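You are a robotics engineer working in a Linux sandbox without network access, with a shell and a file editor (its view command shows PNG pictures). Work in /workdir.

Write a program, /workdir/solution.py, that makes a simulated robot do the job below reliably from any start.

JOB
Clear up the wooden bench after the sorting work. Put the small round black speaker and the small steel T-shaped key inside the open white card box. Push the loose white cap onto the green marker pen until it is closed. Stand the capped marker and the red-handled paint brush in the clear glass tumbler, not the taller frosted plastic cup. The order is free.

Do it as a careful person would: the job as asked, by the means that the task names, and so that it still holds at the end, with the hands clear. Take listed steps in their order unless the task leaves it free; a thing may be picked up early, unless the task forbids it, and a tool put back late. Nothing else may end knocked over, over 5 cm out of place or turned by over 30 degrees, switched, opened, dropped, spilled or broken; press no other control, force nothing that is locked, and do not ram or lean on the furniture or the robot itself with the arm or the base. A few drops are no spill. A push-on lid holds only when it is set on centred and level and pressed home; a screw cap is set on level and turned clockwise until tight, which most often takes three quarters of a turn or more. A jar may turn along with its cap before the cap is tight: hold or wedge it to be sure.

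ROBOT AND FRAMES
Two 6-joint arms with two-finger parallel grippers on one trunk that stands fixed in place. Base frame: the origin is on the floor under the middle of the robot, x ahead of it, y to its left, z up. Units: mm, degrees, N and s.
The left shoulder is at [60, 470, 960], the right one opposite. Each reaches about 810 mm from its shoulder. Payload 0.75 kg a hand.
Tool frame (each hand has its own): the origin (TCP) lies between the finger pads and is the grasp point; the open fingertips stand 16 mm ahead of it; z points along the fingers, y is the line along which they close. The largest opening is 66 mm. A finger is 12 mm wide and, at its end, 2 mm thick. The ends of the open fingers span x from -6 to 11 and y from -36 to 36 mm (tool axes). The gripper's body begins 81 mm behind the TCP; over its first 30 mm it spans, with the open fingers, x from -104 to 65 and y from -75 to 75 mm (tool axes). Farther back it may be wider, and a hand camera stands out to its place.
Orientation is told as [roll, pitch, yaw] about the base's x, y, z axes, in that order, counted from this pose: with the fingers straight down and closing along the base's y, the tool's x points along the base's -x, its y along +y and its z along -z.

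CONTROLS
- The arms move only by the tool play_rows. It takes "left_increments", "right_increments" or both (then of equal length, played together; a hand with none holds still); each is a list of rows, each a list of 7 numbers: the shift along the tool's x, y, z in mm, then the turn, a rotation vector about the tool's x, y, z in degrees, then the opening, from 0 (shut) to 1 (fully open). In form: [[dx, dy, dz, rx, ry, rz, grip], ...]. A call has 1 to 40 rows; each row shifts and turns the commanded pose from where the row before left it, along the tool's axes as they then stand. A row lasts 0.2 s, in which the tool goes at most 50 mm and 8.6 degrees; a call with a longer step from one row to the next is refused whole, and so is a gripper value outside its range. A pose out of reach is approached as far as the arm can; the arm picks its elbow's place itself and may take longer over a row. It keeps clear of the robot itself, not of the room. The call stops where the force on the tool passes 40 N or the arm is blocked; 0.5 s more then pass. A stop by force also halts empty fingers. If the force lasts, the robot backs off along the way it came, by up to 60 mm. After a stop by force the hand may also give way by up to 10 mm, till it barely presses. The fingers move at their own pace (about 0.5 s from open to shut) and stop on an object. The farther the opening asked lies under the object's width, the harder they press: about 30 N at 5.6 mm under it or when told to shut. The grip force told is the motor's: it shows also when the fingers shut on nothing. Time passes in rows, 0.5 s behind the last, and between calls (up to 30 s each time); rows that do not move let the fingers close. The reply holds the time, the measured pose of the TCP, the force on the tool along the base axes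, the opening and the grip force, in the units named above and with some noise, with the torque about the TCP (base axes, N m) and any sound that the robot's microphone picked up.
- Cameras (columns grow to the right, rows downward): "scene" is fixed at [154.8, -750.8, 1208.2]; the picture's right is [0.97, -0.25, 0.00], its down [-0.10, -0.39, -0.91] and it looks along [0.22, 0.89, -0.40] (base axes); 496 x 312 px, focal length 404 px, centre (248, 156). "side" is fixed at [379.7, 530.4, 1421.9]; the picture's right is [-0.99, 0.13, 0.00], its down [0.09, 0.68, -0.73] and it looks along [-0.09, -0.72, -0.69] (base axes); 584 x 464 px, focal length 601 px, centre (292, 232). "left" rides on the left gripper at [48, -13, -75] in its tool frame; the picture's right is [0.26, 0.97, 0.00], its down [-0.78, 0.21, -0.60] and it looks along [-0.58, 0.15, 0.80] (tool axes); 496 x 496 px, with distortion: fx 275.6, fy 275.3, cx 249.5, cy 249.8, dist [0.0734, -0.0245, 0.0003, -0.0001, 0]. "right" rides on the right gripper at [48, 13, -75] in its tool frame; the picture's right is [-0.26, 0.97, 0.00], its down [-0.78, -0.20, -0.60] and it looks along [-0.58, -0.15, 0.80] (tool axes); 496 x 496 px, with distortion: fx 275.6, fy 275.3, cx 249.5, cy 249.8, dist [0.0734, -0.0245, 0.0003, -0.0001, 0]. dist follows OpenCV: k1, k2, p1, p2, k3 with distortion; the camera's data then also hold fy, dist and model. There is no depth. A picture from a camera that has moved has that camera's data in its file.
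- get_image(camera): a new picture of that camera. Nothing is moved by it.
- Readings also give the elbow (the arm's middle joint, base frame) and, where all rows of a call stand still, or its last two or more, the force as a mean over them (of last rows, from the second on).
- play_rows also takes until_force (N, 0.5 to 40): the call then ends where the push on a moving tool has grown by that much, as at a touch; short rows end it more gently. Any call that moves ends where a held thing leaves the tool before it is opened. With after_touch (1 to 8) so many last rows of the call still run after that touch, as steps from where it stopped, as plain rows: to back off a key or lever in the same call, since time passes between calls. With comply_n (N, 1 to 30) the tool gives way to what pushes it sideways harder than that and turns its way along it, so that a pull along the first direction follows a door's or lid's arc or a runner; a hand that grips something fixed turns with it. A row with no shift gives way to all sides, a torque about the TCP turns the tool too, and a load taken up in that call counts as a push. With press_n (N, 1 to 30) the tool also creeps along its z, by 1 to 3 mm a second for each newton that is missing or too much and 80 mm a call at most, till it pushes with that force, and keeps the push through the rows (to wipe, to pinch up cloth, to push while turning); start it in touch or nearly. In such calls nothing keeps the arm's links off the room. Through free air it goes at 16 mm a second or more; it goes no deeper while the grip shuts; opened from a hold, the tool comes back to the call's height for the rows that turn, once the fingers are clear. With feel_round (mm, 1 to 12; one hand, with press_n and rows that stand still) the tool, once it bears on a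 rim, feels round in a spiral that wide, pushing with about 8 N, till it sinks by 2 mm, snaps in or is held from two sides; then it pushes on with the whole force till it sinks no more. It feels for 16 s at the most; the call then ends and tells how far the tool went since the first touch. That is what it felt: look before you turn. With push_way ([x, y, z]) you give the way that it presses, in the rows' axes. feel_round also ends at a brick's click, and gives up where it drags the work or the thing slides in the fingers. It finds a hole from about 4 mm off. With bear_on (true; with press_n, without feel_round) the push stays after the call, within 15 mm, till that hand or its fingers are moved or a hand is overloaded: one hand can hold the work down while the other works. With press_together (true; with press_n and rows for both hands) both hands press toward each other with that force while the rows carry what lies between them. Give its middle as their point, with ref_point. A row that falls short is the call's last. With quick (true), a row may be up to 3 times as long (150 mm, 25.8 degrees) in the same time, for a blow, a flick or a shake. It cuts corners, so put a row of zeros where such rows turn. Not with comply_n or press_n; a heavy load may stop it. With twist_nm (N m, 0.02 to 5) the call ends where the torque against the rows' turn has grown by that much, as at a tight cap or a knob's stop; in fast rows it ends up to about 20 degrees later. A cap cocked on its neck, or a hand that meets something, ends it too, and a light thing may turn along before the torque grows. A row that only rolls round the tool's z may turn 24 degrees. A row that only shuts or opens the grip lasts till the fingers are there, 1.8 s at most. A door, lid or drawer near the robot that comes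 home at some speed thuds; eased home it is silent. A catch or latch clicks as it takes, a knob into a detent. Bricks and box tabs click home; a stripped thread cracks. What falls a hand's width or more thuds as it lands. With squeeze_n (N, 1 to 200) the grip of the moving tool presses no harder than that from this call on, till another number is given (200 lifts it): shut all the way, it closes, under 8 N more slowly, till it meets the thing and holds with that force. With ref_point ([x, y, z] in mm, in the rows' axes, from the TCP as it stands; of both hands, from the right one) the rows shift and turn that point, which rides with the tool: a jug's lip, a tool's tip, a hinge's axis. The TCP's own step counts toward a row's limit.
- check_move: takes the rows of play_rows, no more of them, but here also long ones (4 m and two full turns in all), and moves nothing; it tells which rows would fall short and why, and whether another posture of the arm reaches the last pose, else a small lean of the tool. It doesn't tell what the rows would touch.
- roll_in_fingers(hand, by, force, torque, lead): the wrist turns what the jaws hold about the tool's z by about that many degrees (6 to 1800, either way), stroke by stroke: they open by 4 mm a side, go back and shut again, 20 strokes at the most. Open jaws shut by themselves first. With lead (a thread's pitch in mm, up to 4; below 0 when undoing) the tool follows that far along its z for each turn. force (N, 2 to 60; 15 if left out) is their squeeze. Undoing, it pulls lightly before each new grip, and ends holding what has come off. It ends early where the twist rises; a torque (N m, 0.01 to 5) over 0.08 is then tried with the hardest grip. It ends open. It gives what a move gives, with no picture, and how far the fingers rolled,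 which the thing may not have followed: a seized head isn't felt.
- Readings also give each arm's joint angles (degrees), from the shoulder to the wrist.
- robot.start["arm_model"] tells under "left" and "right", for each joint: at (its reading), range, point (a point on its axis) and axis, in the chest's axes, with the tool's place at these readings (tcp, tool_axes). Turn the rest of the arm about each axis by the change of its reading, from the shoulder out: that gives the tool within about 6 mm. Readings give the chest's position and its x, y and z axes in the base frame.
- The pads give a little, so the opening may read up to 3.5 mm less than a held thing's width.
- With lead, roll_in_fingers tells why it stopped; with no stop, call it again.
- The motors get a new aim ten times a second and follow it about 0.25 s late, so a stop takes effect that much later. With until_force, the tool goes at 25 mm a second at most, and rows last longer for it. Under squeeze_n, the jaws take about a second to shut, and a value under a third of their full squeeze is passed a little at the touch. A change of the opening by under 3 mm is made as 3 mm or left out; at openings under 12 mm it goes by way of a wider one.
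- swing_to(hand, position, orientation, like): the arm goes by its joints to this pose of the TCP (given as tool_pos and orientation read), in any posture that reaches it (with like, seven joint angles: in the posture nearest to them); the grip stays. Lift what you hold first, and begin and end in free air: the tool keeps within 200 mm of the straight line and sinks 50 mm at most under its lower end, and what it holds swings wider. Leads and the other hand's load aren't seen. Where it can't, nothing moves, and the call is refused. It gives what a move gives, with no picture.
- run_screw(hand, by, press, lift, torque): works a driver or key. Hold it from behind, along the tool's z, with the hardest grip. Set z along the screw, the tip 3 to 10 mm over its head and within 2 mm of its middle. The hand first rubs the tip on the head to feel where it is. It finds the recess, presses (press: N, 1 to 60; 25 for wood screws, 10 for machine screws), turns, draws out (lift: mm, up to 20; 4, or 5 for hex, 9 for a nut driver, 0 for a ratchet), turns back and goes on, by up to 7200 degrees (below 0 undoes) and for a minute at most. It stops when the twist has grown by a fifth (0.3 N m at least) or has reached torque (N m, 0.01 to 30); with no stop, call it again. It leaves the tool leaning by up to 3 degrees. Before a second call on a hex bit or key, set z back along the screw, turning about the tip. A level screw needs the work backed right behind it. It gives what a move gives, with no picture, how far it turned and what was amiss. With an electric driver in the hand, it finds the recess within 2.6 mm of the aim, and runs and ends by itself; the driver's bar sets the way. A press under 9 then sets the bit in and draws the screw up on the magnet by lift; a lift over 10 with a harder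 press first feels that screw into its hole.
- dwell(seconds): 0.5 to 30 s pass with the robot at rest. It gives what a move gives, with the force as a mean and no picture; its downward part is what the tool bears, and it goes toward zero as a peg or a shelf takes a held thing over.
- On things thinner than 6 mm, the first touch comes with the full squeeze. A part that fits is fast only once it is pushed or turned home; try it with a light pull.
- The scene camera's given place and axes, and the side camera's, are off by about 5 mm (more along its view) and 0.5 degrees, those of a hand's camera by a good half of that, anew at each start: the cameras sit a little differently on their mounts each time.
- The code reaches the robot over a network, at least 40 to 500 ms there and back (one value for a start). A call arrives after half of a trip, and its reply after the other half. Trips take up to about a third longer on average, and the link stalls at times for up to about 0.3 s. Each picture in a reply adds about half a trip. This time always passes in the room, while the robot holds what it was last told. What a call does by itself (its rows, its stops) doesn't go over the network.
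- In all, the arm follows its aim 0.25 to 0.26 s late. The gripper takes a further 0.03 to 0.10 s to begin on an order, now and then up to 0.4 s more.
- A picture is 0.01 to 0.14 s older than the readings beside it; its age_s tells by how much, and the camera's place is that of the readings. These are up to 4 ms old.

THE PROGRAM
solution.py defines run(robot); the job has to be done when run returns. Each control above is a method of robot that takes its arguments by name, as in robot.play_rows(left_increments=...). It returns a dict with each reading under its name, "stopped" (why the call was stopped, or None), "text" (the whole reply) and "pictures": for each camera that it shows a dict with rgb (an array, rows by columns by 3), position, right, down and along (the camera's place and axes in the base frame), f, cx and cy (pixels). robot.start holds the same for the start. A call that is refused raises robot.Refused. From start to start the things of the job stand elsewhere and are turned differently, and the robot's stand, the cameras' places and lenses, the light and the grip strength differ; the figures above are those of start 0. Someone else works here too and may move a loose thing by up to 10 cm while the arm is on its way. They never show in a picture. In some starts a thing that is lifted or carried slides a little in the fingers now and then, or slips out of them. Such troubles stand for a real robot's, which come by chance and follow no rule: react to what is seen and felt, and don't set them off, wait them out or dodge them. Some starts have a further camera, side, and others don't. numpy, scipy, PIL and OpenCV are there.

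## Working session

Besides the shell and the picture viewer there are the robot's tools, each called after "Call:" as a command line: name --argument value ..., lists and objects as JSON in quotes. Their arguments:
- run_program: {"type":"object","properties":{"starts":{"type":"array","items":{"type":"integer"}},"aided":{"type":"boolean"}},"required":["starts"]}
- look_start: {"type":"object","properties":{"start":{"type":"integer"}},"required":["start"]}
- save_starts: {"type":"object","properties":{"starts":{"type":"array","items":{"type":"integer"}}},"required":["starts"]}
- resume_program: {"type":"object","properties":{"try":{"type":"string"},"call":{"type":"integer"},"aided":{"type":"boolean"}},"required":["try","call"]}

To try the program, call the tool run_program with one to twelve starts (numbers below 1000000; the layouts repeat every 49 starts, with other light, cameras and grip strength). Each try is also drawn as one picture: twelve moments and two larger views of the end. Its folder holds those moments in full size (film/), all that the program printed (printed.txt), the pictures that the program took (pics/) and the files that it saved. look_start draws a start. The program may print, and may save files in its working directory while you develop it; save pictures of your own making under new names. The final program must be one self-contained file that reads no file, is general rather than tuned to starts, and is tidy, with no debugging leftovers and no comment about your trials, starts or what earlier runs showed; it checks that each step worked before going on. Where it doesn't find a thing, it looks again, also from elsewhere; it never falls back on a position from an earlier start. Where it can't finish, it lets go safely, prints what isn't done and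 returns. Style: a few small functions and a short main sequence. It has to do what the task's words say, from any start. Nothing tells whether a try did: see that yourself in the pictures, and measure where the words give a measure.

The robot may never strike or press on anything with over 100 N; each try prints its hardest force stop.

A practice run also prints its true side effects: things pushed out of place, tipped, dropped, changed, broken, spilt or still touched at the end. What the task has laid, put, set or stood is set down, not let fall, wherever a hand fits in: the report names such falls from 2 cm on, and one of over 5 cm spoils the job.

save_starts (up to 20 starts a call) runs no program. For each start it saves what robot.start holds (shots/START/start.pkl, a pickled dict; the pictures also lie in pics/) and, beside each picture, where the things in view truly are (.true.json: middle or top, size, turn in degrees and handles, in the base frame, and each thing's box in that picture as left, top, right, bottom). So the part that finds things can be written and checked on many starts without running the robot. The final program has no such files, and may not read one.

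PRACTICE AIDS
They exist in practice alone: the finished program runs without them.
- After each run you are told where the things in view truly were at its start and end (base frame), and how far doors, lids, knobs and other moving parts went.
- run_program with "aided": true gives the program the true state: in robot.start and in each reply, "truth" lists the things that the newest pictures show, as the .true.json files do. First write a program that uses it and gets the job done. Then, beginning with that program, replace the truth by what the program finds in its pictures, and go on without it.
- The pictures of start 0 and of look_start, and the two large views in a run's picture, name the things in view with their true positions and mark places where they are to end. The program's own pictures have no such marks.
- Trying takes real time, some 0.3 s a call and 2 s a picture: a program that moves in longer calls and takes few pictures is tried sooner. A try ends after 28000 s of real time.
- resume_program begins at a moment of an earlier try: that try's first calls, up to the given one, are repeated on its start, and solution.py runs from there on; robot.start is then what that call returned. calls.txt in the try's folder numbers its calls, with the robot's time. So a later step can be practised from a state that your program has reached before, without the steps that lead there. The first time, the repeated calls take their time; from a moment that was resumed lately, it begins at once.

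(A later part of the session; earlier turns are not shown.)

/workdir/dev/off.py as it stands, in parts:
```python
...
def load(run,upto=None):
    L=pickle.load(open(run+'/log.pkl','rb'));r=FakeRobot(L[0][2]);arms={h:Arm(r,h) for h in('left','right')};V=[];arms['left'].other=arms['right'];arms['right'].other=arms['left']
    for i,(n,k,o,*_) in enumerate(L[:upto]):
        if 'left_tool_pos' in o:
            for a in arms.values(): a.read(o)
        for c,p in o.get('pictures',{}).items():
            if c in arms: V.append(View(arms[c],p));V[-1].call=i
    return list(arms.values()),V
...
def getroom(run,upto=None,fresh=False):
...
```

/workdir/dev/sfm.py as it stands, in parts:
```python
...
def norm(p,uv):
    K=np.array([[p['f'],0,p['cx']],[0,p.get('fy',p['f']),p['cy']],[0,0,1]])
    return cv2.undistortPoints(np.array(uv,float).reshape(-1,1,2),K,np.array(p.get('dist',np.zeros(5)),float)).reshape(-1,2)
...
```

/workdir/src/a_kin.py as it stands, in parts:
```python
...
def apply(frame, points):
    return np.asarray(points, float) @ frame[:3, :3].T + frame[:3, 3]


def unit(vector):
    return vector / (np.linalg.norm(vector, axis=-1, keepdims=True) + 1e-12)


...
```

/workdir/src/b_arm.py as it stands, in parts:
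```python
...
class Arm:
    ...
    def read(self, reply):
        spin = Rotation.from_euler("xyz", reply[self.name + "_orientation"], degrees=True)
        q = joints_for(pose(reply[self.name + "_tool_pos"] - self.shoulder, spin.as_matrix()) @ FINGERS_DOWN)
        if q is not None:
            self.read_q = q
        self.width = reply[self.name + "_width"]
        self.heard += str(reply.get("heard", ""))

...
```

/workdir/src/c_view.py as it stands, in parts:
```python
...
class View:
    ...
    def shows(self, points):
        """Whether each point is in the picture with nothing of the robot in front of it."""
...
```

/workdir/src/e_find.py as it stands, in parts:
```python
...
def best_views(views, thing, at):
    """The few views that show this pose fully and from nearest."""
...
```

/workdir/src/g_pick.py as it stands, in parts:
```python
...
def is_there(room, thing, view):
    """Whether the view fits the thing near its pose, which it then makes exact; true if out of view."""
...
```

Call:
run_program --starts '[190,191,192,193,194,195,196,197,198,199,200,201]'

```text
start 190: the program ran to its end; ended at 848 s after 271 calls; force stops 0; side effects: none; picture: runs/035_start190/film.png
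truly, at the start (base frame, mm): small black speaker middle [390.0, -188.0, 742.0], turned -129.0 degrees; white card insert top [524.0, -64.0, 736.0], turned 146.0 degrees; small steel t key middle [403.0, -44.0, 738.0], turned -117.0 degrees; green marker middle [345.0, -25.0, 743.0], turned 0.0 degrees; glass tumbler middle [500.0, 130.0, 780.0], turned -90.0 degrees; narrow red paint brush middle [425.0, 170.0, 741.0], turned 110.0 degrees; marker cap middle [345.0, 102.0, 752.0], turned -90.0 degrees; white card insert middle [524.0, -64.0, 763.0], turned 146.0 degrees; pale grey light switch middle [427.0, -302.0, 740.0], turned -73.0 degrees; black webbing strap middle [416.0, -338.0, 743.0], its own corners [[414.0, -465.0, 735.0], [406.0, -305.0, 747.0], [387.0, -282.0, 741.0], [384.0, -458.0, 735.0]], 88% lying open; frosted plastic cup middle [588.0, 110.0, 797.0], turned -90.0 degrees; black trim bar middle [570.0, -170.0, 741.0], turned 0.0 degrees; red perfume bottle middle [571.0, -271.0, 749.0], turned 35.0 degrees; black three-way socket wrench middle [515.0, 285.0, 742.0], turned -90.0 degrees; perfume bottle sprayer middle [612.0, -242.0, 749.0], slid to -0.0 (shut 0.0, open 2.0); blue bottle opener middle [546.0, -343.0, 736.0], turned -150.0 degrees
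truly, at the end (base frame, mm): small black speaker middle [533.0, -64.0, 752.0], turned -60.0 degrees; white card insert top [524.0, -64.0, 736.0], turned 146.0 degrees; small steel t key middle [521.0, -47.0, 742.0], turned -42.0 degrees; green marker middle [498.0, 148.0, 800.0], turned -22.0 degrees; glass tumbler middle [500.0, 130.0, 780.0], turned -90.0 degrees; narrow red paint brush middle [482.0, 119.0, 818.0], turned -156.0 degrees; black webbing strap middle [416.0, -338.0, 743.0], its own corners [[414.0, -465.0, 735.0], [406.0, -305.0, 747.0], [387.0, -282.0, 741.0], [384.0, -458.0, 735.0]], 88% lying open; pale grey light switch middle [427.0, -302.0, 740.0], turned -73.0 degrees; marker cap middle [499.0, 147.0, 853.0], turned 127.0 degrees; black power adapter middle [451.0, -539.0, 749.0], turned 176.0 degrees; black three-way socket wrench middle [515.0, 285.0, 742.0], turned -90.0 degrees; big led bulb middle [520.0, -483.0, 765.0], turned -76.0 degrees; blue bottle opener middle [546.0, -343.0, 736.0], turned -150.0 degrees; round yellow sticker middle [468.0, -644.0, 762.0], its own corners [[455.0, -635.0, 762.0], [459.0, -657.0, 762.0], [485.0, -652.0, 762.0], [481.0, -630.0, 762.0]], 100% lying open; red perfume bottle middle [571.0, -271.0, 749.0], turned 35.0 degrees; white power adapter middle [468.0, -643.0, 748.0], turned -79.0 degrees
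truly, parts that move: perfume bottle sprayer slides from 0 (shut) to 2 (open) mm: -0 at the start, -0 to -0 on the way, -0 at the end
Trouble: the capped marker is not made out in the left hand
Trouble: the capped marker is not made out in the left hand
Trouble: the capped marker is not made out in the left hand
Trouble: the brush slipped out of the left hand

start 191: the program ran to its end; ended at 610 s after 204 calls; force stops 0; side effects: none; picture: runs/035_start191/film.png
truly, at the start (base frame, mm): small black speaker middle [413.0, -204.0, 742.0], turned -96.0 degrees; white card insert top [435.0, -13.0, 736.0], turned 138.0 degrees; small steel t key middle [497.0, -120.0, 738.0], turned -160.0 degrees; green marker middle [345.0, -25.0, 743.0], turned 0.0 degrees; glass tumbler middle [500.0, 130.0, 780.0], turned -90.0 degrees; narrow red paint brush middle [393.0, 212.0, 741.0], turned 81.0 degrees; marker cap middle [345.0, 102.0, 752.0], turned -90.0 degrees; white card insert middle [435.0, -13.0, 763.0], turned 138.0 degrees; frosted plastic cup middle [588.0, 110.0, 797.0], turned -90.0 degrees; pale grey light switch middle [427.0, -302.0, 740.0], turned -73.0 degrees; black three-way socket wrench middle [515.0, 285.0, 742.0], turned -90.0 degrees; black webbing strap middle [416.0, -338.0, 743.0], its own corners [[414.0, -466.0, 735.0], [406.0, -305.0, 747.0], [387.0, -282.0, 741.0], [384.0, -459.0, 735.0]], 88% lying open; black trim bar middle [570.0, -170.0, 741.0], turned 0.0 degrees; red perfume bottle middle [571.0, -271.0, 749.0], turned 35.0 degrees; perfume bottle sprayer middle [612.0, -242.0, 749.0], slid to -0.0 (shut 0.0, open 2.0); blue bottle opener middle [545.0, -343.0, 736.0], turned -150.0 degrees
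truly, at the end (base frame, mm): small black speaker middle [441.0, -18.0, 748.0], turned 5.0 degrees; white card insert top [435.0, -13.0, 736.0], turned 138.0 degrees; small steel t key middle [447.0, -6.0, 742.0], turned 138.0 degrees; green marker middle [488.0, 149.0, 801.0], turned 131.0 degrees; glass tumbler middle [500.0, 130.0, 780.0], turned -90.0 degrees; narrow red paint brush middle [479.0, 122.0, 818.0], turned -160.0 degrees; black webbing strap middle [416.0, -338.0, 743.0], its own corners [[414.0, -466.0, 735.0], [406.0, -305.0, 747.0], [387.0, -282.0, 741.0], [384.0, -459.0, 735.0]], 88% lying open; marker cap middle [482.0, 158.0, 852.0], turned 23.0 degrees; pale grey light switch middle [427.0, -302.0, 740.0], turned -73.0 degrees; black power adapter middle [451.0, -539.0, 749.0], turned 176.0 degrees; black three-way socket wrench middle [515.0, 285.0, 742.0], turned -90.0 degrees; big led bulb middle [520.0, -483.0, 765.0], turned -76.0 degrees; blue plastic clip middle [473.0, -581.0, 744.0], turned -178.0 degrees; blue bottle opener middle [545.0, -343.0, 736.0], turned -150.0 degrees; red perfume bottle middle [571.0, -271.0, 749.0], turned 35.0 degrees; round yellow sticker middle [468.0, -644.0, 762.0], its own corners [[455.0, -635.0, 762.0], [459.0, -657.0, 762.0], [485.0, -652.0, 762.0], [480.0, -630.0, 762.0]], 100% lying open
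truly, parts that move: perfume bottle sprayer slides from 0 (shut) to 2 (open) mm: -0 at the start, -0 to -0 on the way, -0 at the end

start 192: the program ran to its end; ended at 696 s after 204 calls; force stops 0; side effects: none; picture: runs/035_start192/film.png
truly, at the start (base frame, mm): small black speaker middle [408.0, -249.0, 742.0], turned -126.0 degrees; white card insert top [487.0, -76.0, 736.0], turned 75.0 degrees; small steel t key middle [486.0, -223.0, 738.0], turned -79.0 degrees; green marker middle [395.0, -75.0, 743.0], turned 0.0 degrees; glass tumbler middle [550.0, 80.0, 780.0], turned -90.0 degrees; narrow red paint brush middle [423.0, 190.0, 741.0], turned 103.0 degrees; marker cap middle [395.0, 52.0, 752.0], turned -90.0 degrees; white card insert middle [487.0, -76.0, 763.0], turned 75.0 degrees; frosted plastic cup middle [638.0, 60.0, 797.0], turned -90.0 degrees; black three-way socket wrench middle [565.0, 235.0, 742.0], turned -90.0 degrees; pale grey light switch middle [477.0, -352.0, 740.0], turned -73.0 degrees; black webbing strap middle [466.0, -388.0, 743.0], its own corners [[464.0, -516.0, 735.0], [456.0, -355.0, 747.0], [437.0, -332.0, 741.0], [434.0, -509.0, 735.0]], 88% lying open
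truly, at the end (base frame, mm): small black speaker middle [500.0, -67.0, 753.0], turned -121.0 degrees; white card insert top [487.0, -76.0, 736.0], turned 75.0 degrees; small steel t key middle [486.0, -91.0, 742.0], turned 78.0 degrees; green marker middle [533.0, 93.0, 801.0], turned 118.0 degrees; glass tumbler middle [550.0, 80.0, 780.0], turned -90.0 degrees; narrow red paint brush middle [570.0, 93.0, 818.0], turned 45.0 degrees; black webbing strap middle [466.0, -388.0, 743.0], its own corners [[464.0, -516.0, 735.0], [456.0, -355.0, 747.0], [437.0, -332.0, 741.0], [434.0, -509.0, 735.0]], 88% lying open; pale grey light switch middle [477.0, -352.0, 740.0], turned -73.0 degrees; marker cap middle [526.0, 103.0, 851.0], turned -179.0 degrees; black power adapter middle [501.0, -589.0, 749.0], turned 176.0 degrees; black three-way socket wrench middle [565.0, 235.0, 742.0], turned -90.0 degrees
truly, parts that move: perfume bottle sprayer slides from 0 (shut) to 2 (open) mm: -0 at the start, -0 to -0 on the way, -0 at the end

start 193: the program ran to its end; ended at 608 s after 197 calls; force stops 0; side effects: none; picture: runs/035_start193/film.png
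truly, at the start (base frame, mm): small black speaker middle [456.0, -195.0, 742.0], turned -103.0 degrees; white card insert top [576.0, -13.0, 736.0], turned 172.0 degrees; small steel t key middle [459.0, -58.0, 738.0], turned -77.0 degrees; green marker middle [395.0, -25.0, 743.0], turned 0.0 degrees; glass tumbler middle [520.0, 137.0, 780.0], turned -39.0 degrees; narrow red paint brush middle [417.0, 212.0, 741.0], turned 84.0 degrees; marker cap middle [395.0, 102.0, 752.0], turned -90.0 degrees; pale grey light switch middle [477.0, -302.0, 740.0], turned -73.0 degrees; black webbing strap middle [466.0, -338.0, 743.0], its own corners [[464.0, -466.0, 735.0], [456.0, -305.0, 747.0], [437.0, -282.0, 741.0], [434.0, -459.0, 735.0]], 88% lying open; frosted plastic cup middle [638.0, 110.0, 797.0], turned -90.0 degrees; white card insert middle [576.0, -13.0, 763.0], turned 172.0 degrees; black three-way socket wrench middle [565.0, 285.0, 742.0], turned -90.0 degrees; black trim bar middle [620.0, -170.0, 741.0], turned 0.0 degrees; red perfume bottle middle [621.0, -271.0, 749.0], turned 35.0 degrees; blue bottle opener middle [595.0, -343.0, 736.0], turned -150.0 degrees
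truly, at the end (base frame, mm): small black speaker middle [603.0, -7.0, 750.0], turned 33.0 degrees; white card insert top [574.0, -17.0, 736.0], turned 174.0 degrees; small steel t key middle [579.0, -19.0, 742.0], turned 70.0 degrees; green marker middle [496.0, 139.0, 801.0], turned 28.0 degrees; glass tumbler middle [520.0, 137.0, 780.0], turned -39.0 degrees; narrow red paint brush middle [538.0, 152.0, 818.0], turned 41.0 degrees; black webbing strap middle [466.0, -338.0, 743.0], its own corners [[464.0, -466.0, 735.0], [456.0, -305.0, 747.0], [437.0, -282.0, 741.0], [434.0, -459.0, 735.0]], 88% lying open; marker cap middle [495.0, 140.0, 853.0], turned -36.0 degrees; pale grey light switch middle [477.0, -302.0, 740.0], turned -73.0 degrees; black power adapter middle [501.0, -539.0, 749.0], turned 176.0 degrees; black three-way socket wrench middle [565.0, 285.0, 742.0], turned -90.0 degrees; big led bulb middle [570.0, -483.0, 765.0], turned -76.0 degrees; blue plastic clip middle [523.0, -581.0, 744.0], turned -178.0 degrees
truly, parts that move: perfume bottle sprayer slides from 0 (shut) to 2 (open) mm: -0 at the start, -0 to -0 on the way, -0 at the end

start 194: the program ran to its end; ended at 600 s after 204 calls; force stops 0; side effects: none; picture: runs/035_start194/film.png
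truly, at the start (base frame, mm): small black speaker middle [423.0, -176.0, 742.0], turned -100.0 degrees; white card insert top [552.0, -75.0, 736.0], turned 117.0 degrees; small steel t key middle [424.0, -97.0, 738.0], turned -43.0 degrees; green marker middle [345.0, -75.0, 743.0], turned 0.0 degrees; glass tumbler middle [500.0, 80.0, 780.0], turned -90.0 degrees; narrow red paint brush middle [401.0, 117.0, 741.0], turned -86.0 degrees; pale grey light switch middle [427.0, -352.0, 740.0], turned -73.0 degrees; marker cap middle [345.0, 52.0, 752.0], turned -90.0 degrees; black webbing strap middle [416.0, -388.0, 743.0], its own corners [[414.0, -516.0, 735.0], [406.0, -355.0, 747.0], [387.0, -332.0, 741.0], [384.0, -509.0, 735.0]], 88% lying open; black trim bar middle [570.0, -220.0, 741.0], turned 0.0 degrees; red perfume bottle middle [571.0, -321.0, 749.0], turned 35.0 degrees; white card insert middle [552.0, -75.0, 763.0], turned 117.0 degrees; perfume bottle sprayer middle [612.0, -292.0, 749.0], slid to -0.0 (shut 0.0, open 2.0); blue bottle opener middle [545.0, -393.0, 736.0], turned -150.0 degrees; frosted plastic cup middle [588.0, 60.0, 797.0], turned -90.0 degrees; black three-way socket wrench middle [515.0, 235.0, 742.0], turned -90.0 degrees
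truly, at the end (base frame, mm): small black speaker middle [564.0, -70.0, 749.0], turned -52.0 degrees; white card insert top [552.0, -75.0, 736.0], turned 117.0 degrees; small steel t key middle [560.0, -53.0, 742.0], turned 121.0 degrees; green marker middle [477.0, 93.0, 801.0], turned -180.0 degrees; glass tumbler middle [500.0, 80.0, 780.0], turned -90.0 degrees; narrow red paint brush middle [527.0, 74.0, 822.0], turned -5.0 degrees; black webbing strap middle [416.0, -388.0, 743.0], its own corners [[414.0, -516.0, 735.0], [406.0, -355.0, 747.0], [387.0, -332.0, 741.0], [384.0, -509.0, 735.0]], 88% lying open; pale grey light switch middle [427.0, -352.0, 740.0], turned -73.0 degrees; marker cap middle [479.0, 100.0, 853.0], turned -168.0 degrees; black three-way socket wrench middle [515.0, 235.0, 742.0], turned -90.0 degrees; black power adapter middle [451.0, -589.0, 749.0], turned 176.0 degrees; big led bulb middle [520.0, -533.0, 765.0], turned -76.0 degrees; blue bottle opener middle [545.0, -393.0, 736.0], turned -150.0 degrees; red perfume bottle middle [571.0, -321.0, 749.0], turned 35.0 degrees; blue plastic clip middle [473.0, -631.0, 744.0], turned -178.0 degrees
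truly, parts that move: perfume bottle sprayer slides from 0 (shut) to 2 (open) mm: -0 at the start, -0 to -0 on the way, -0 at the end

start 195: the program ran to its end; ended at 749 s after 225 calls; force stops 0; side effects: none; picture: runs/035_start195/film.png
truly, at the start (base frame, mm): small black speaker middle [365.0, -137.0, 742.0], turned -118.0 degrees; white card insert top [572.0, -63.0, 736.0], turned -135.0 degrees; small steel t key middle [454.0, -122.0, 738.0], turned 93.0 degrees; green marker middle [345.0, -25.0, 743.0], turned 0.0 degrees; glass tumbler middle [500.0, 130.0, 780.0], turned -90.0 degrees; narrow red paint brush middle [414.0, 127.0, 741.0], turned 88.0 degrees; marker cap middle [345.0, 102.0, 752.0], turned -90.0 degrees; pale grey light switch middle [427.0, -302.0, 740.0], turned -73.0 degrees; white card insert middle [572.0, -63.0, 763.0], turned -135.0 degrees; black webbing strap middle [416.0, -338.0, 743.0], its own corners [[414.0, -465.0, 735.0], [406.0, -305.0, 747.0], [387.0, -282.0, 741.0], [384.0, -458.0, 735.0]], 88% lying open; black trim bar middle [570.0, -170.0, 741.0], turned 0.0 degrees; red perfume bottle middle [571.0, -271.0, 749.0], turned 35.0 degrees; perfume bottle sprayer middle [612.0, -242.0, 749.0], slid to -0.0 (shut 0.0, open 2.0); frosted plastic cup middle [588.0, 110.0, 797.0], turned -90.0 degrees; blue bottle opener middle [546.0, -343.0, 736.0], turned -150.0 degrees
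truly, at the end (base frame, mm): small black speaker middle [595.0, -49.0, 749.0], turned 36.0 degrees; white card insert top [572.0, -63.0, 736.0], turned -135.0 degrees; small steel t key middle [567.0, -79.0, 742.0], turned 55.0 degrees; green marker middle [484.0, 146.0, 801.0], turned -74.0 degrees; glass tumbler middle [500.0, 130.0, 780.0], turned -90.0 degrees; narrow red paint brush middle [510.0, 108.0, 827.0], turned -56.0 degrees; black webbing strap middle [416.0, -338.0, 743.0], its own corners [[414.0, -465.0, 735.0], [406.0, -305.0, 747.0], [387.0, -282.0, 741.0], [384.0, -458.0, 735.0]], 88% lying open; marker cap middle [477.0, 153.0, 852.0], turned -110.0 degrees; pale grey light switch middle [427.0, -302.0, 740.0], turned -73.0 degrees; black power adapter middle [451.0, -539.0, 749.0], turned 176.0 degrees; big led bulb middle [520.0, -483.0, 765.0], turned -76.0 degrees; black three-way socket wrench middle [515.0, 285.0, 742.0], turned -90.0 degrees; blue plastic clip middle [474.0, -581.0, 744.0], turned -178.0 degrees; blue bottle opener middle [546.0, -343.0, 736.0], turned -150.0 degrees; round yellow sticker middle [468.0, -644.0, 762.0], its own corners [[455.0, -635.0, 762.0], [459.0, -657.0, 762.0], [485.0, -652.0, 762.0], [481.0, -630.0, 762.0]], 100% lying open; red perfume bottle middle [571.0, -271.0, 749.0], turned 35.0 degrees
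truly, parts that move: perfume bottle sprayer slides from 0 (shut) to 2 (open) mm: -0 at the start, -0 to -0 on the way, -0 at the end
Trouble: the brush slipped out of the left hand

start 196: the program ran to its end; ended at 706 s after 227 calls; force stops 0; side effects: none; picture: runs/035_start196/film.png
truly, at the start (base frame, mm): small black speaker middle [431.0, -87.0, 742.0], turned -75.0 degrees; white card insert top [531.0, -96.0, 736.0], turned -9.0 degrees; small steel t key middle [388.0, -242.0, 738.0], turned -24.0 degrees; green marker middle [345.0, -75.0, 743.0], turned 0.0 degrees; glass tumbler middle [500.0, 80.0, 780.0], turned -90.0 degrees; narrow red paint brush middle [417.0, 62.0, 741.0], turned -85.0 degrees; marker cap middle [345.0, 52.0, 752.0], turned -90.0 degrees; pale grey light switch middle [427.0, -352.0, 740.0], turned -73.0 degrees; black webbing strap middle [416.0, -388.0, 743.0], its own corners [[414.0, -516.0, 735.0], [406.0, -355.0, 747.0], [387.0, -332.0, 741.0], [384.0, -509.0, 735.0]], 88% lying open; white card insert middle [531.0, -96.0, 763.0], turned -9.0 degrees; black trim bar middle [570.0, -220.0, 741.0], turned 0.0 degrees; red perfume bottle middle [571.0, -321.0, 749.0], turned 35.0 degrees; frosted plastic cup middle [588.0, 60.0, 797.0], turned -90.0 degrees; perfume bottle sprayer middle [612.0, -292.0, 749.0], slid to -0.0 (shut 0.0, open 2.0); blue bottle opener middle [545.0, -393.0, 736.0], turned -150.0 degrees; black three-way socket wrench middle [515.0, 235.0, 742.0], turned -90.0 degrees
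truly, at the end (base frame, mm): small black speaker middle [538.0, -97.0, 748.0], turned 20.0 degrees; white card insert top [531.0, -96.0, 736.0], turned -9.0 degrees; small steel t key middle [525.0, -87.0, 742.0], turned 173.0 degrees; green marker middle [486.0, 97.0, 801.0], turned 144.0 degrees; glass tumbler middle [500.0, 80.0, 780.0], turned -90.0 degrees; narrow red paint brush middle [499.0, 54.0, 828.0], turned -93.0 degrees; black webbing strap middle [416.0, -388.0, 743.0], its own corners [[414.0, -516.0, 735.0], [406.0, -355.0, 747.0], [387.0, -332.0, 741.0], [384.0, -509.0, 735.0]], 88% lying open; pale grey light switch middle [427.0, -352.0, 740.0], turned -73.0 degrees; marker cap middle [479.0, 106.0, 852.0], turned -130.0 degrees; black power adapter middle [451.0, -589.0, 749.0], turned 176.0 degrees; black three-way socket wrench middle [515.0, 235.0, 742.0], turned -90.0 degrees; big led bulb middle [520.0, -533.0, 765.0], turned -76.0 degrees; blue bottle opener middle [545.0, -393.0, 736.0], turned -150.0 degrees; red perfume bottle middle [571.0, -321.0, 749.0], turned 35.0 degrees; blue plastic clip middle [473.0, -631.0, 744.0], turned -178.0 degrees
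truly, parts that move: perfume bottle sprayer slides from 0 (shut) to 2 (open) mm: -0 at the start, -0 to -0 on the way, -0 at the end
Trouble: the fingers missed the brush
Trouble: the brush was not where it had been seen

start 197: the program ran to its end; ended at 758 s after 261 calls; force stops 0; side effects: none; picture: runs/035_start197/film.png
truly, at the start (base frame, mm): small black speaker middle [503.0, -99.0, 742.0], turned 157.0 degrees; white card insert top [523.0, 15.0, 736.0], turned 176.0 degrees; small steel t key middle [425.0, -173.0, 738.0], turned 55.0 degrees; green marker middle [345.0, -25.0, 743.0], turned 0.0 degrees; glass tumbler middle [500.0, 130.0, 780.0], turned -90.0 degrees; narrow red paint brush middle [383.0, 275.0, 741.0], turned -97.0 degrees; marker cap middle [345.0, 102.0, 752.0], turned -90.0 degrees; frosted plastic cup middle [588.0, 110.0, 797.0], turned -90.0 degrees; black three-way socket wrench middle [515.0, 285.0, 742.0], turned -90.0 degrees; white card insert middle [523.0, 15.0, 763.0], turned 176.0 degrees; pale grey light switch middle [427.0, -302.0, 740.0], turned -73.0 degrees; black webbing strap middle [416.0, -338.0, 743.0], its own corners [[414.0, -465.0, 735.0], [406.0, -305.0, 747.0], [387.0, -282.0, 741.0], [384.0, -458.0, 735.0]], 88% lying open; black trim bar middle [570.0, -170.0, 741.0], turned 0.0 degrees
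truly, at the end (base frame, mm): small black speaker middle [556.0, 26.0, 746.0], turned -178.0 degrees; small steel t key middle [512.0, 26.0, 742.0], turned -17.0 degrees; green marker middle [498.0, 153.0, 801.0], turned 94.0 degrees; glass tumbler middle [500.0, 130.0, 780.0], turned -90.0 degrees; narrow red paint brush middle [478.0, 124.0, 818.0], turned -167.0 degrees; black webbing strap middle [416.0, -338.0, 743.0], its own corners [[414.0, -465.0, 735.0], [406.0, -305.0, 747.0], [387.0, -282.0, 741.0], [384.0, -458.0, 735.0]], 88% lying open; marker cap middle [498.0, 162.0, 853.0], turned 27.0 degrees; pale grey light switch middle [427.0, -302.0, 740.0], turned -73.0 degrees; black power adapter middle [451.0, -539.0, 749.0], turned 176.0 degrees; black three-way socket wrench middle [515.0, 285.0, 742.0], turned -90.0 degrees; big led bulb middle [520.0, -483.0, 765.0], turned -76.0 degrees; blue plastic clip middle [474.0, -581.0, 744.0], turned -178.0 degrees; blue bottle opener middle [546.0, -343.0, 736.0], turned -150.0 degrees; round yellow sticker middle [468.0, -644.0, 762.0], its own corners [[455.0, -635.0, 762.0], [459.0, -657.0, 762.0], [485.0, -652.0, 762.0], [481.0, -630.0, 762.0]], 100% lying open; red perfume bottle middle [571.0, -271.0, 749.0], turned 35.0 degrees; white power adapter middle [468.0, -643.0, 748.0], turned -79.0 degrees
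truly, parts that move: perfume bottle sprayer slides from 0 (shut) to 2 (open) mm: -0 at the start, -0 to -0 on the way, -0 at the end
Trouble: the brush has not stayed in the tumbler
Trouble: the brush is not to be seen

start 198: the program ran to its end; ended at 599 s after 208 calls; force stops 0; side effects: none; picture: runs/035_start198/film.png
truly, at the start (base frame, mm): small black speaker middle [425.0, -202.0, 742.0], turned -122.0 degrees; white card insert top [612.0, -65.0, 736.0], turned 30.0 degrees; small steel t key middle [476.0, -84.0, 738.0], turned -178.0 degrees; green marker middle [395.0, -25.0, 743.0], turned 0.0 degrees; glass tumbler middle [550.0, 130.0, 780.0], turned -90.0 degrees; narrow red paint brush middle [475.0, 170.0, 741.0], turned 110.0 degrees; marker cap middle [395.0, 102.0, 752.0], turned -90.0 degrees; frosted plastic cup middle [638.0, 110.0, 797.0], turned -90.0 degrees; black three-way socket wrench middle [565.0, 285.0, 742.0], turned -90.0 degrees; pale grey light switch middle [477.0, -302.0, 740.0], turned -73.0 degrees; black webbing strap middle [466.0, -338.0, 743.0], its own corners [[464.0, -465.0, 735.0], [456.0, -305.0, 747.0], [437.0, -282.0, 741.0], [434.0, -458.0, 735.0]], 88% lying open
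truly, at the end (base frame, mm): small black speaker middle [651.0, -48.0, 751.0], turned -166.0 degrees; small steel t key middle [607.0, -62.0, 742.0], turned 45.0 degrees; green marker middle [534.0, 149.0, 801.0], turned 160.0 degrees; glass tumbler middle [550.0, 130.0, 780.0], turned -90.0 degrees; narrow red paint brush middle [573.0, 126.0, 818.0], turned -8.0 degrees; black webbing strap middle [466.0, -338.0, 743.0], its own corners [[464.0, -465.0, 735.0], [456.0, -305.0, 747.0], [437.0, -282.0, 741.0], [434.0, -458.0, 735.0]], 88% lying open; pale grey light switch middle [477.0, -302.0, 740.0], turned -73.0 degrees; marker cap middle [534.0, 150.0, 853.0], turned 64.0 degrees; black power adapter middle [501.0, -539.0, 749.0], turned 176.0 degrees; black three-way socket wrench middle [565.0, 285.0, 742.0], turned -90.0 degrees; big led bulb middle [570.0, -483.0, 765.0], turned -76.0 degrees; blue plastic clip middle [524.0, -581.0, 744.0], turned -178.0 degrees
truly, parts that move: perfume bottle sprayer slides from 0 (shut) to 2 (open) mm: -0 at the start, -0 to -0 on the way, -0 at the end

start 199: the program ran to its end; ended at 631 s after 198 calls; force stops 0; side effects: t key was dropped, not set down; picture: runs/035_start199/film.png
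truly, at the start (base frame, mm): small black speaker middle [435.0, -130.0, 742.0], turned 65.0 degrees; white card insert top [582.0, -36.0, 736.0], turned -100.0 degrees; small steel t key middle [412.0, -51.0, 738.0], turned -120.0 degrees; green marker middle [345.0, -25.0, 743.0], turned 0.0 degrees; glass tumbler middle [500.0, 130.0, 780.0], turned -90.0 degrees; narrow red paint brush middle [397.0, 93.0, 741.0], turned -90.0 degrees; marker cap middle [345.0, 102.0, 752.0], turned -90.0 degrees; frosted plastic cup middle [588.0, 110.0, 797.0], turned -90.0 degrees; black three-way socket wrench middle [515.0, 285.0, 742.0], turned -90.0 degrees; pale grey light switch middle [427.0, -302.0, 740.0], turned -73.0 degrees; black webbing strap middle [416.0, -338.0, 743.0], its own corners [[414.0, -465.0, 735.0], [406.0, -305.0, 747.0], [387.0, -282.0, 741.0], [384.0, -458.0, 735.0]], 88% lying open
truly, at the end (base frame, mm): small black speaker middle [602.0, -16.0, 746.0], turned -49.0 degrees; white card insert top [583.0, -36.0, 736.0], turned -101.0 degrees; small steel t key middle [466.0, 58.0, 736.0], turned -92.0 degrees; green marker middle [481.0, 137.0, 801.0], turned 22.0 degrees; glass tumbler middle [500.0, 130.0, 780.0], turned -90.0 degrees; narrow red paint brush middle [516.0, 146.0, 818.0], turned 48.0 degrees; black webbing strap middle [416.0, -338.0, 743.0], its own corners [[414.0, -465.0, 735.0], [406.0, -305.0, 747.0], [387.0, -282.0, 741.0], [384.0, -458.0, 735.0]], 88% lying open; pale grey light switch middle [427.0, -302.0, 740.0], turned -73.0 degrees; marker cap middle [479.0, 138.0, 853.0], turned -43.0 degrees; black power adapter middle [451.0, -539.0, 749.0], turned 176.0 degrees; black three-way socket wrench middle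 [515.0, 285.0, 742.0], turned -90.0 degrees; big led bulb middle [520.0, -483.0, 765.0], turned -76.0 degrees; blue bottle opener middle [546.0, -343.0, 736.0], turned -150.0 degrees; red perfume bottle middle [571.0, -271.0, 749.0], turned 35.0 degrees; white power adapter middle [468.0, -643.0, 748.0], turned -79.0 degrees
truly, parts that move: perfume bottle sprayer slides from 0 (shut) to 2 (open) mm: -0 at the start, -0 to -0 on the way, -0 at the end
Trouble: the key slipped out of the right hand

start 200: the program ran to its end; ended at 737 s after 256 calls; force stops 0; side effects: none; picture: runs/035_start200/film.png
truly, at the start (base frame, mm): small black speaker middle [427.0, -86.0, 742.0], turned 57.0 degrees; white card insert top [526.0, 23.0, 736.0], turned -150.0 degrees; small steel t key middle [516.0, -75.0, 738.0], turned -12.0 degrees; green marker middle [395.0, 25.0, 743.0], turned 0.0 degrees; glass tumbler middle [550.0, 180.0, 780.0], turned -90.0 degrees; narrow red paint brush middle [453.0, 293.0, 741.0], turned -84.0 degrees; marker cap middle [395.0, 152.0, 752.0], turned -90.0 degrees; white card insert middle [526.0, 23.0, 763.0], turned -150.0 degrees; frosted plastic cup middle [638.0, 160.0, 797.0], turned -90.0 degrees; pale grey light switch middle [477.0, -252.0, 740.0], turned -73.0 degrees; black webbing strap middle [466.0, -288.0, 743.0], its own corners [[464.0, -416.0, 735.0], [456.0, -255.0, 747.0], [437.0, -232.0, 741.0], [434.0, -409.0, 735.0]], 88% lying open
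truly, at the end (base frame, mm): small black speaker middle [532.0, 15.0, 748.0], turned 48.0 degrees; small steel t key middle [516.0, 22.0, 742.0], turned 27.0 degrees; green marker middle [527.0, 184.0, 800.0], turned -151.0 degrees; glass tumbler middle [550.0, 180.0, 780.0], turned -90.0 degrees; narrow red paint brush middle [543.0, 159.0, 818.0], turned -105.0 degrees; marker cap middle [526.0, 184.0, 853.0], turned -11.0 degrees; black webbing strap middle [466.0, -288.0, 743.0], its own corners [[464.0, -416.0, 735.0], [456.0, -255.0, 747.0], [437.0, -232.0, 741.0], [434.0, -409.0, 735.0]], 88% lying open; black power adapter middle [501.0, -489.0, 749.0], turned 176.0 degrees; pale grey light switch middle [477.0, -252.0, 740.0], turned -73.0 degrees; blue plastic clip middle [523.0, -531.0, 744.0], turned -178.0 degrees; big led bulb middle [570.0, -433.0, 765.0], turned -76.0 degrees; black three-way socket wrench middle [565.0, 335.0, 742.0], turned -90.0 degrees; white power adapter middle [518.0, -593.0, 748.0], turned -79.0 degrees
truly, parts that move: perfume bottle sprayer slides from 0 (shut) to 2 (open) mm: -0 at the start, -0 to -0 on the way, -0 at the end

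start 201: the program ran to its end; ended at 600 s after 206 calls; force stops 0; side effects: none; picture: runs/035_start201/film.png
truly, at the start (base frame, mm): small black speaker middle [366.0, -185.0, 742.0], turned 52.0 degrees; white card insert top [504.0, -86.0, 736.0], turned 115.0 degrees; small steel t key middle [395.0, -251.0, 738.0], turned 18.0 degrees; green marker middle [345.0, -75.0, 743.0], turned 0.0 degrees; glass tumbler middle [500.0, 80.0, 780.0], turned -90.0 degrees; narrow red paint brush middle [409.0, 105.0, 741.0], turned 97.0 degrees; marker cap middle [345.0, 52.0, 752.0], turned -90.0 degrees; white card insert middle [504.0, -86.0, 763.0], turned 115.0 degrees; pale grey light switch middle [427.0, -352.0, 740.0], turned -73.0 degrees; black webbing strap middle [416.0, -388.0, 743.0], its own corners [[414.0, -515.0, 735.0], [406.0, -355.0, 747.0], [387.0, -332.0, 741.0], [384.0, -508.0, 735.0]], 88% lying open; frosted plastic cup middle [588.0, 60.0, 797.0], turned -90.0 degrees; black trim bar middle [570.0, -220.0, 741.0], turned 0.0 degrees; red perfume bottle middle [571.0, -321.0, 749.0], turned 35.0 degrees; black three-way socket wrench middle [515.0, 235.0, 742.0], turned -90.0 degrees; perfume bottle sprayer middle [612.0, -292.0, 749.0], slid to -0.0 (shut 0.0, open 2.0); blue bottle opener middle [546.0, -393.0, 736.0], turned -150.0 degrees
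truly, at the end (base frame, mm): small black speaker middle [502.0, -83.0, 752.0], turned 129.0 degrees; white card insert top [504.0, -86.0, 736.0], turned 115.0 degrees; small steel t key middle [517.0, -98.0, 742.0], turned 111.0 degrees; green marker middle [480.0, 91.0, 801.0], turned 88.0 degrees; glass tumbler middle [500.0, 80.0, 780.0], turned -90.0 degrees; narrow red paint brush middle [484.0, 65.0, 818.0], turned -143.0 degrees; black webbing strap middle [416.0, -388.0, 743.0], its own corners [[414.0, -515.0, 735.0], [406.0, -355.0, 747.0], [387.0, -332.0, 741.0], [384.0, -508.0, 735.0]], 88% lying open; pale grey light switch middle [427.0, -352.0, 740.0], turned -73.0 degrees; marker cap middle [473.0, 96.0, 853.0], turned 172.0 degrees; black power adapter middle [451.0, -589.0, 749.0], turned 176.0 degrees; black three-way socket wrench middle [515.0, 235.0, 742.0], turned -90.0 degrees; big led bulb middle [520.0, -533.0, 765.0], turned -76.0 degrees; blue bottle opener middle [546.0, -393.0, 736.0], turned -150.0 degrees; red perfume bottle middle [571.0, -321.0, 749.0], turned 35.0 degrees; blue plastic clip middle [474.0, -631.0, 744.0], turned -178.0 degrees
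truly, parts that move: perfume bottle sprayer slides from 0 (shut) to 2 (open) mm: -0 at the start, -0 to -0 on the way, -0 at the end
Trouble: the key slipped out of the right hand
```

```bash
cd /workdir; md5sum solution.py; ls runs/035_start199; cat runs/035_start199/printed.txt; sed -n 66,95p runs/035_start199/calls.txt | tr '\n' ';'; ls runs/035_start199/pics | grep png | tr '\n' ' '; cat dev/multi.py
```

```text
ca4c2af27a963b4334c3f99ea1a2e978  solution.py
calls.txt
film
film.png
pics
printed.txt
solution.py
Trouble: the key slipped out of the right hand
66 216.6 s play_rows;67 216.7 s get_image;68 222.5 s play_rows;69 258.4 s play_rows;70 258.6 s get_image;71 261.1 s play_rows;72 262.8 s play_rows;73 263.9 s play_rows;74 264.9 s play_rows;75 266.0 s play_rows;76 267.7 s play_rows;77 269.5 s play_rows;78 272.1 s play_rows;79 272.2 s get_image;80 288.4 s play_rows;81 290.7 s play_rows;82 290.9 s get_image;83 328.4 s play_rows;84 330.7 s play_rows;85 330.9 s get_image;86 333.3 s play_rows;87 335.2 s play_rows;88 336.8 s play_rows;89 338.7 s play_rows;90 341.3 s play_rows;91 341.5 s get_image;92 358.7 s play_rows;93 359.7 s play_rows;94 359.9 s get_image;95 361.2 s play_rows;000_left.png 000_right.png 000_scene.png 000_side.png 007_left.png 012_left.png 016_left.png 018_left.png 021_left.png 023_left.png 031_right.png 035_right.png 039_right.png 041_right.png 044_right.png 047_right.png 052_left.png 055_left.png 057_left.png 060_left.png 062_left.png 065_left.png 067_left.png 070_left.png 073_right.png 076_right.png 078_right.png 080_right.png 083_right.png 085_right.png 088_right.png 090_right.png 095_right.png 105_right.png 109_right.png 113_right.png 119_right.png 123_right.png 129_right.png 133_right.png 136_right.png 145_right.png 149_left.png 155_left.png 160_right.png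 161_left.png 163_right.png 164_left.png 191_left.png 197_left.png 202_left.png 206_left.png 208_left.png 217_left.png 221_left.png 227_left.png 232_left.png 234_left.png exec(open('dev/off.py').read())
ims=[]
for a in sys.argv[1:]:
    run,cs=a.split(':');L=pickle.load(open('runs/'+run.replace('_','_start')+'/log.pkl','rb'))
    for c0 in cs.split(','):
        r=list(map(int,c0.split('-')))
        for i in range(r[0],min(r[-1]+1,len(L))):
            for c,p in L[i][2].get('pictures',{}).items():
                if p['rgb'] is None: continue
                im=p['rgb'][:,:,::-1].copy();cv2.putText(im,'%s %d %s'%(run,i,c),(5,20),0,.7,(0,255,255),2);ims.append(im)
sheet('v/p.png',ims,min(len(ims),3 if len(ims)<10 else 4),None if len(ims)<10 else 400)
```

```bash
cd /workdir; python3 - <<'E'
import cv2,numpy as np
ims=[cv2.resize(cv2.imread(f'runs/035_start199/pics/{n}_right.png'),None,fx=1.3,fy=1.3,interpolation=2) for n in ('105','109','123','133')]
cv2.imwrite('v/p.png',np.vstack([np.hstack(ims[:2]),np.hstack(ims[2:])]))
E
cat runs/035_start199/pics/109_right.json
```

```text
{"position": [498.8, -100.4, 1043.0], "right": [0.9756, 0.0298, 0.2177], "down": [-0.0327, -0.96, 0.2781], "along": [0.2172, -0.2784, -0.9356], "f": 275.6, "cx": 249.5, "cy": 249.8, "fy": 275.3, "dist": [0.0734, -0.0245, 0.0003, -0.0001, 0], "model": "radial", "age_s": 0.016}
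```

View /workdir/v/p.png

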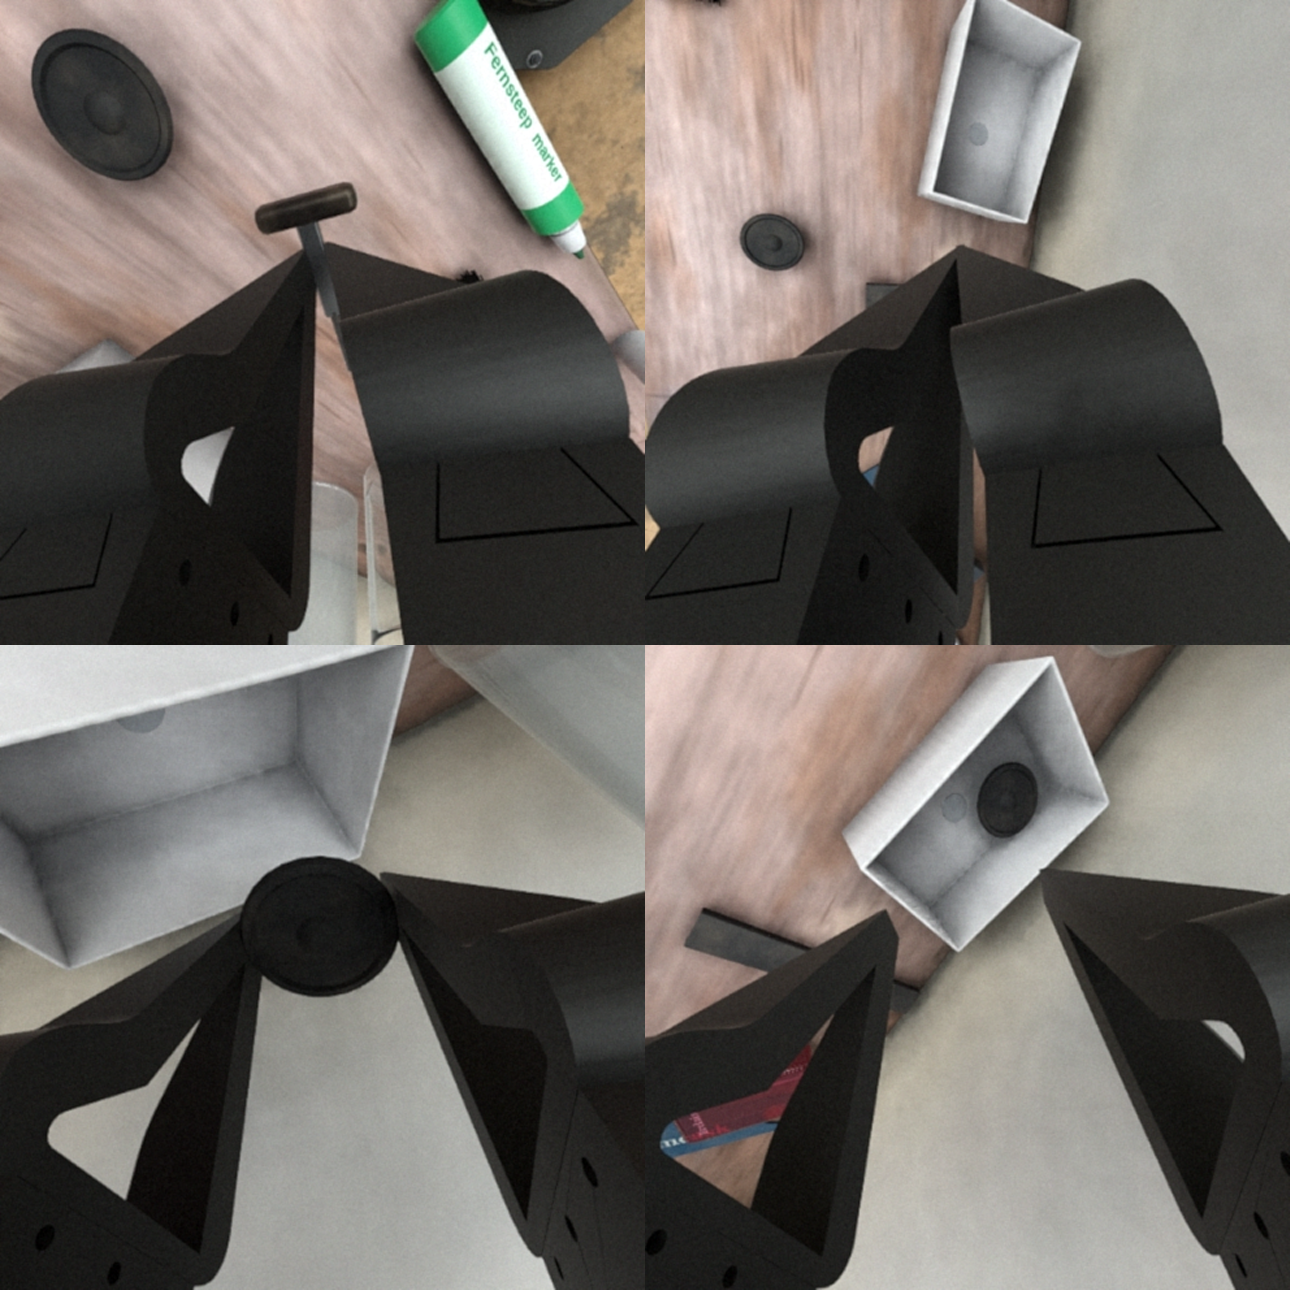

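```bash
cd /workdir; export OMP_NUM_THREADS=1; for t in key speaker 'capped marker' brush; do echo -n "$t: "; cat runs/02[678]_*/notes.txt runs/03[34]_*/notes.txt | grep "inside $t" | sed "s/.*inside $t //" | awk '{print $1}' | sort -n | tr '\n' ' '; echo; done; cat dev/t_in.py; ls -d runs/0[23]*_start* | sed 's/_.*//' | uniq -c | tr '\n' ' '
```

```text
key: 0.45 0.47 0.48 0.51 0.52 0.52 0.58 0.59 0.6 0.62 0.64 0.64 0.67 0.68 0.68 0.68 0.69 0.69 0.69 0.7 0.7 0.71 0.72 0.72 0.72 0.72 0.73 0.73 0.74 0.74 0.74 0.74 0.75 0.76 0.76 0.76 0.76 0.76 0.76 0.76 0.77 0.77 0.78 0.79 0.79 0.8 0.81 0.82 0.83 0.83 0.83 0.85 0.85 0.91 0.95 
speaker: 0.56 0.65 0.67 0.67 0.72 0.72 0.77 0.78 0.81 0.82 0.82 0.82 0.83 0.85 0.85 0.87 0.87 0.88 0.88 0.89 0.9 0.9 0.92 0.93 0.94 0.95 0.95 0.95 0.95 0.96 0.97 0.97 0.97 0.97 0.97 0.97 0.98 0.98 0.99 1.0 1.0 1.0 1.0 1.0 1.0 1.0 1.0 1.0 1.0 1.0 1.0 1.0 1.0 1.0 1.0 
capped marker: 0.74 0.8 0.8 0.82 0.83 0.84 0.84 0.85 0.85 0.86 0.86 0.86 0.86 0.86 0.87 0.88 0.88 0.88 0.88 0.88 0.88 0.89 0.89 0.89 0.89 0.9 0.9 0.91 0.91 0.91 0.91 0.91 0.91 0.92 0.92 0.93 0.93 0.93 0.93 0.94 0.94 0.94 0.94 0.94 0.94 0.94 0.95 0.96 0.96 0.97 0.97 0.98 0.98 0.98 0.98 
brush: 0.08 0.11 0.22 0.23 0.24 0.25 0.3 0.31 0.34 0.37 0.38 0.38 0.38 0.4 0.4 0.41 0.43 0.43 0.44 0.46 0.46 0.46 0.48 0.48 0.48 0.51 0.51 0.52 0.53 0.53 0.54 0.55 0.55 0.57 0.58 0.59 0.6 0.61 0.61 0.61 0.64 0.64 0.66 0.66 0.68 0.7 0.7 0.71 0.72 0.72 0.73 0.8 0.8 0.81 0.82 0.83 0.83 0.84 0.84 0.86 0.89 0.91 0.92 
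exec(open('dev/off.py').read())
def note(*a): pass
ims=[]
for r in sys.argv[1:]:
    run='runs/'+r.replace('_','_start');N=[l.split() for l in open(run+'/notes.txt')]
    cin=[int(l[0]) for l in N if l[1:3]==['inside','brush']][0];cl=[int(l[0]) for l in N if l[1:3]==['load','brush']]
    room=getroom(run,cin+1);L=pickle.load(open(run+'/log.pkl','rb'));T=pickle.load(open(run+'/things.pkl','rb'))
    for t in room.things: t.pose=T[t.name][0]
    th,ve=room['brush'],room['tumbler'];V={v.call:v for v in room.survey};arm=V[cl[0]].arm
    g=[int(l[0]) for l in N if l[1]=='width' and l[3]=='31.4'][-1];arm.read(L[g][2]);th.hold=inv(arm.tool)@th.pose;arm.load=th
    arm.read(L[cl[-1]-1][2]);th.hold=inv(arm.tool)@fit_load(arm,V[cl[-1]])
    p=[int(l[0]) for l in N if l[1]=='put' and l[2][0]=='[' and int(l[0])<cin][-1];arm.read(L[p][2]);th.last_pose=arm.held_at
    views=[V[c] for c in sorted(V) if c<=cin][-2:]
    for v in views: is_there(room,ve,v)
    o=[]
    for rep in range(2):
        t0=time.time();guesses=[settled(th,ve,s) for s in np.linspace(2,20,40)]
        at,su=max((fit(th,gu,views,shift(apply(gu,th.centre)),[4,4,2,6,6,8]) for gu in guesses),key=lambda p:p[1])
        for _ in range(int(os.environ.get('R',0))):
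            at,su=max([(at,su),fit(th,at,views,at,[3,3,3,4,4,15])],key=lambda p:p[1])
        o.append((round(float(su),2),th.foot(inv(ve.pose)@at).round().tolist(),round(time.time()-t0)))
    print(r,o,flush=True);ims+=[draw(v,[(th,at,(0,255,0))]) for v in views]
sheet('v/p%s.png'%os.environ.get('R',''),ims,4,330)
      6 runs/020       8 runs/021       6 runs/022       2 runs/023       2 runs/024       3 runs/025       9 runs/026      10 runs/027      12 runs/028       1 runs/029       3 runs/030       1 runs/031       1 runs/032      12 runs/033      12 runs/034      12 runs/035 
```

```bash
cd /workdir; export OMP_NUM_THREADS=1; cat > dev/mk_in.py <<'E'
exec(open('dev/off.py').read())
def note(*a): pass
D=[]
for run in sorted(glob.glob('runs/02[78]_start*')+glob.glob('runs/03[34]_*'))[int(sys.argv[1])::2]:
    N=[l.replace('capped marker','capped_marker').replace('[',' ').replace(']',' ').split() for l in open(run+'/notes.txt')]
    room=getroom(run);T=pickle.load(open(run+'/things.pkl','rb'));V={v.call:v for v in room.survey}
    first=int(N[0][0]);room.robot.start={}
    for a in room.arms: a.robot=None
    for t in room.things: t.pose=T[t.name][0]
    rec=dict(run=run[5:].replace('start',''),wall=room.wall,pos={},neg={},start={n:p[0] for n,p in T.items()})
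    for name,vn in (('key','box'),('speaker','box'),('capped_marker','tumbler'),('brush','tumbler')):
        ins=[l for l in N if l[1:3]==['inside',name]];ve=room[vn]
        if not ins or ve.pose is None: continue
        if name in('key','capped_marker'):
            sv=[v for c,v in V.items() if c<=first];bv=best_views(sv,ve,ve.pose)
            if vn=='box': bv=sorted(sv,key=lambda v:-v.shows(apply(ve.pose,ve.samples)).mean()**3*unit(v.eye-ve.middle)[2]**4/np.linalg.norm(v.eye-ve.middle))[:3]
            rec['neg'][name]=(bv[-3:],ve.pose)
        cs=sorted({int(l[0]) for l in ins}|({max(c for c in V if c<int(ins[0][0]))} if vn=='tumbler' else set()))
        views=[V[c] for c in cs]
        if not all([is_there(room,ve,v) for v in views]): print('moved',run,name);continue
        rec['pos'][name]=(views,ve.pose,np.array(ins[-1][4:7],float),[float(l[3]) for l in ins])
    for a,b in (('speaker','key'),('brush','capped_marker')):
        if b in rec['pos']: rec['neg'][a]=rec['pos'][b][:2]
    D.append(rec)
pickle.dump(D,open('/tmp/inside%s.pkl'%sys.argv[1],'wb'));print(len(D))
E
python3 dev/mk_in.py 0 & python3 dev/mk_in.py 1; wait; ls -la /tmp/inside*; free -g | head -2
```

```text
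moved runs/028_start163 capped_marker
moved runs/028_start163 brush
moved runs/034_start187 brush
23
-rw-r--r-- 1 agent agent  896023081 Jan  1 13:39 /tmp/inside0.pkl
-rw-r--r-- 1 agent agent 1045152634 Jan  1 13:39 /tmp/inside1.pkl
               total        used        free      shared  buff/cache   available
Mem:               3           0           2           0           1           3
```

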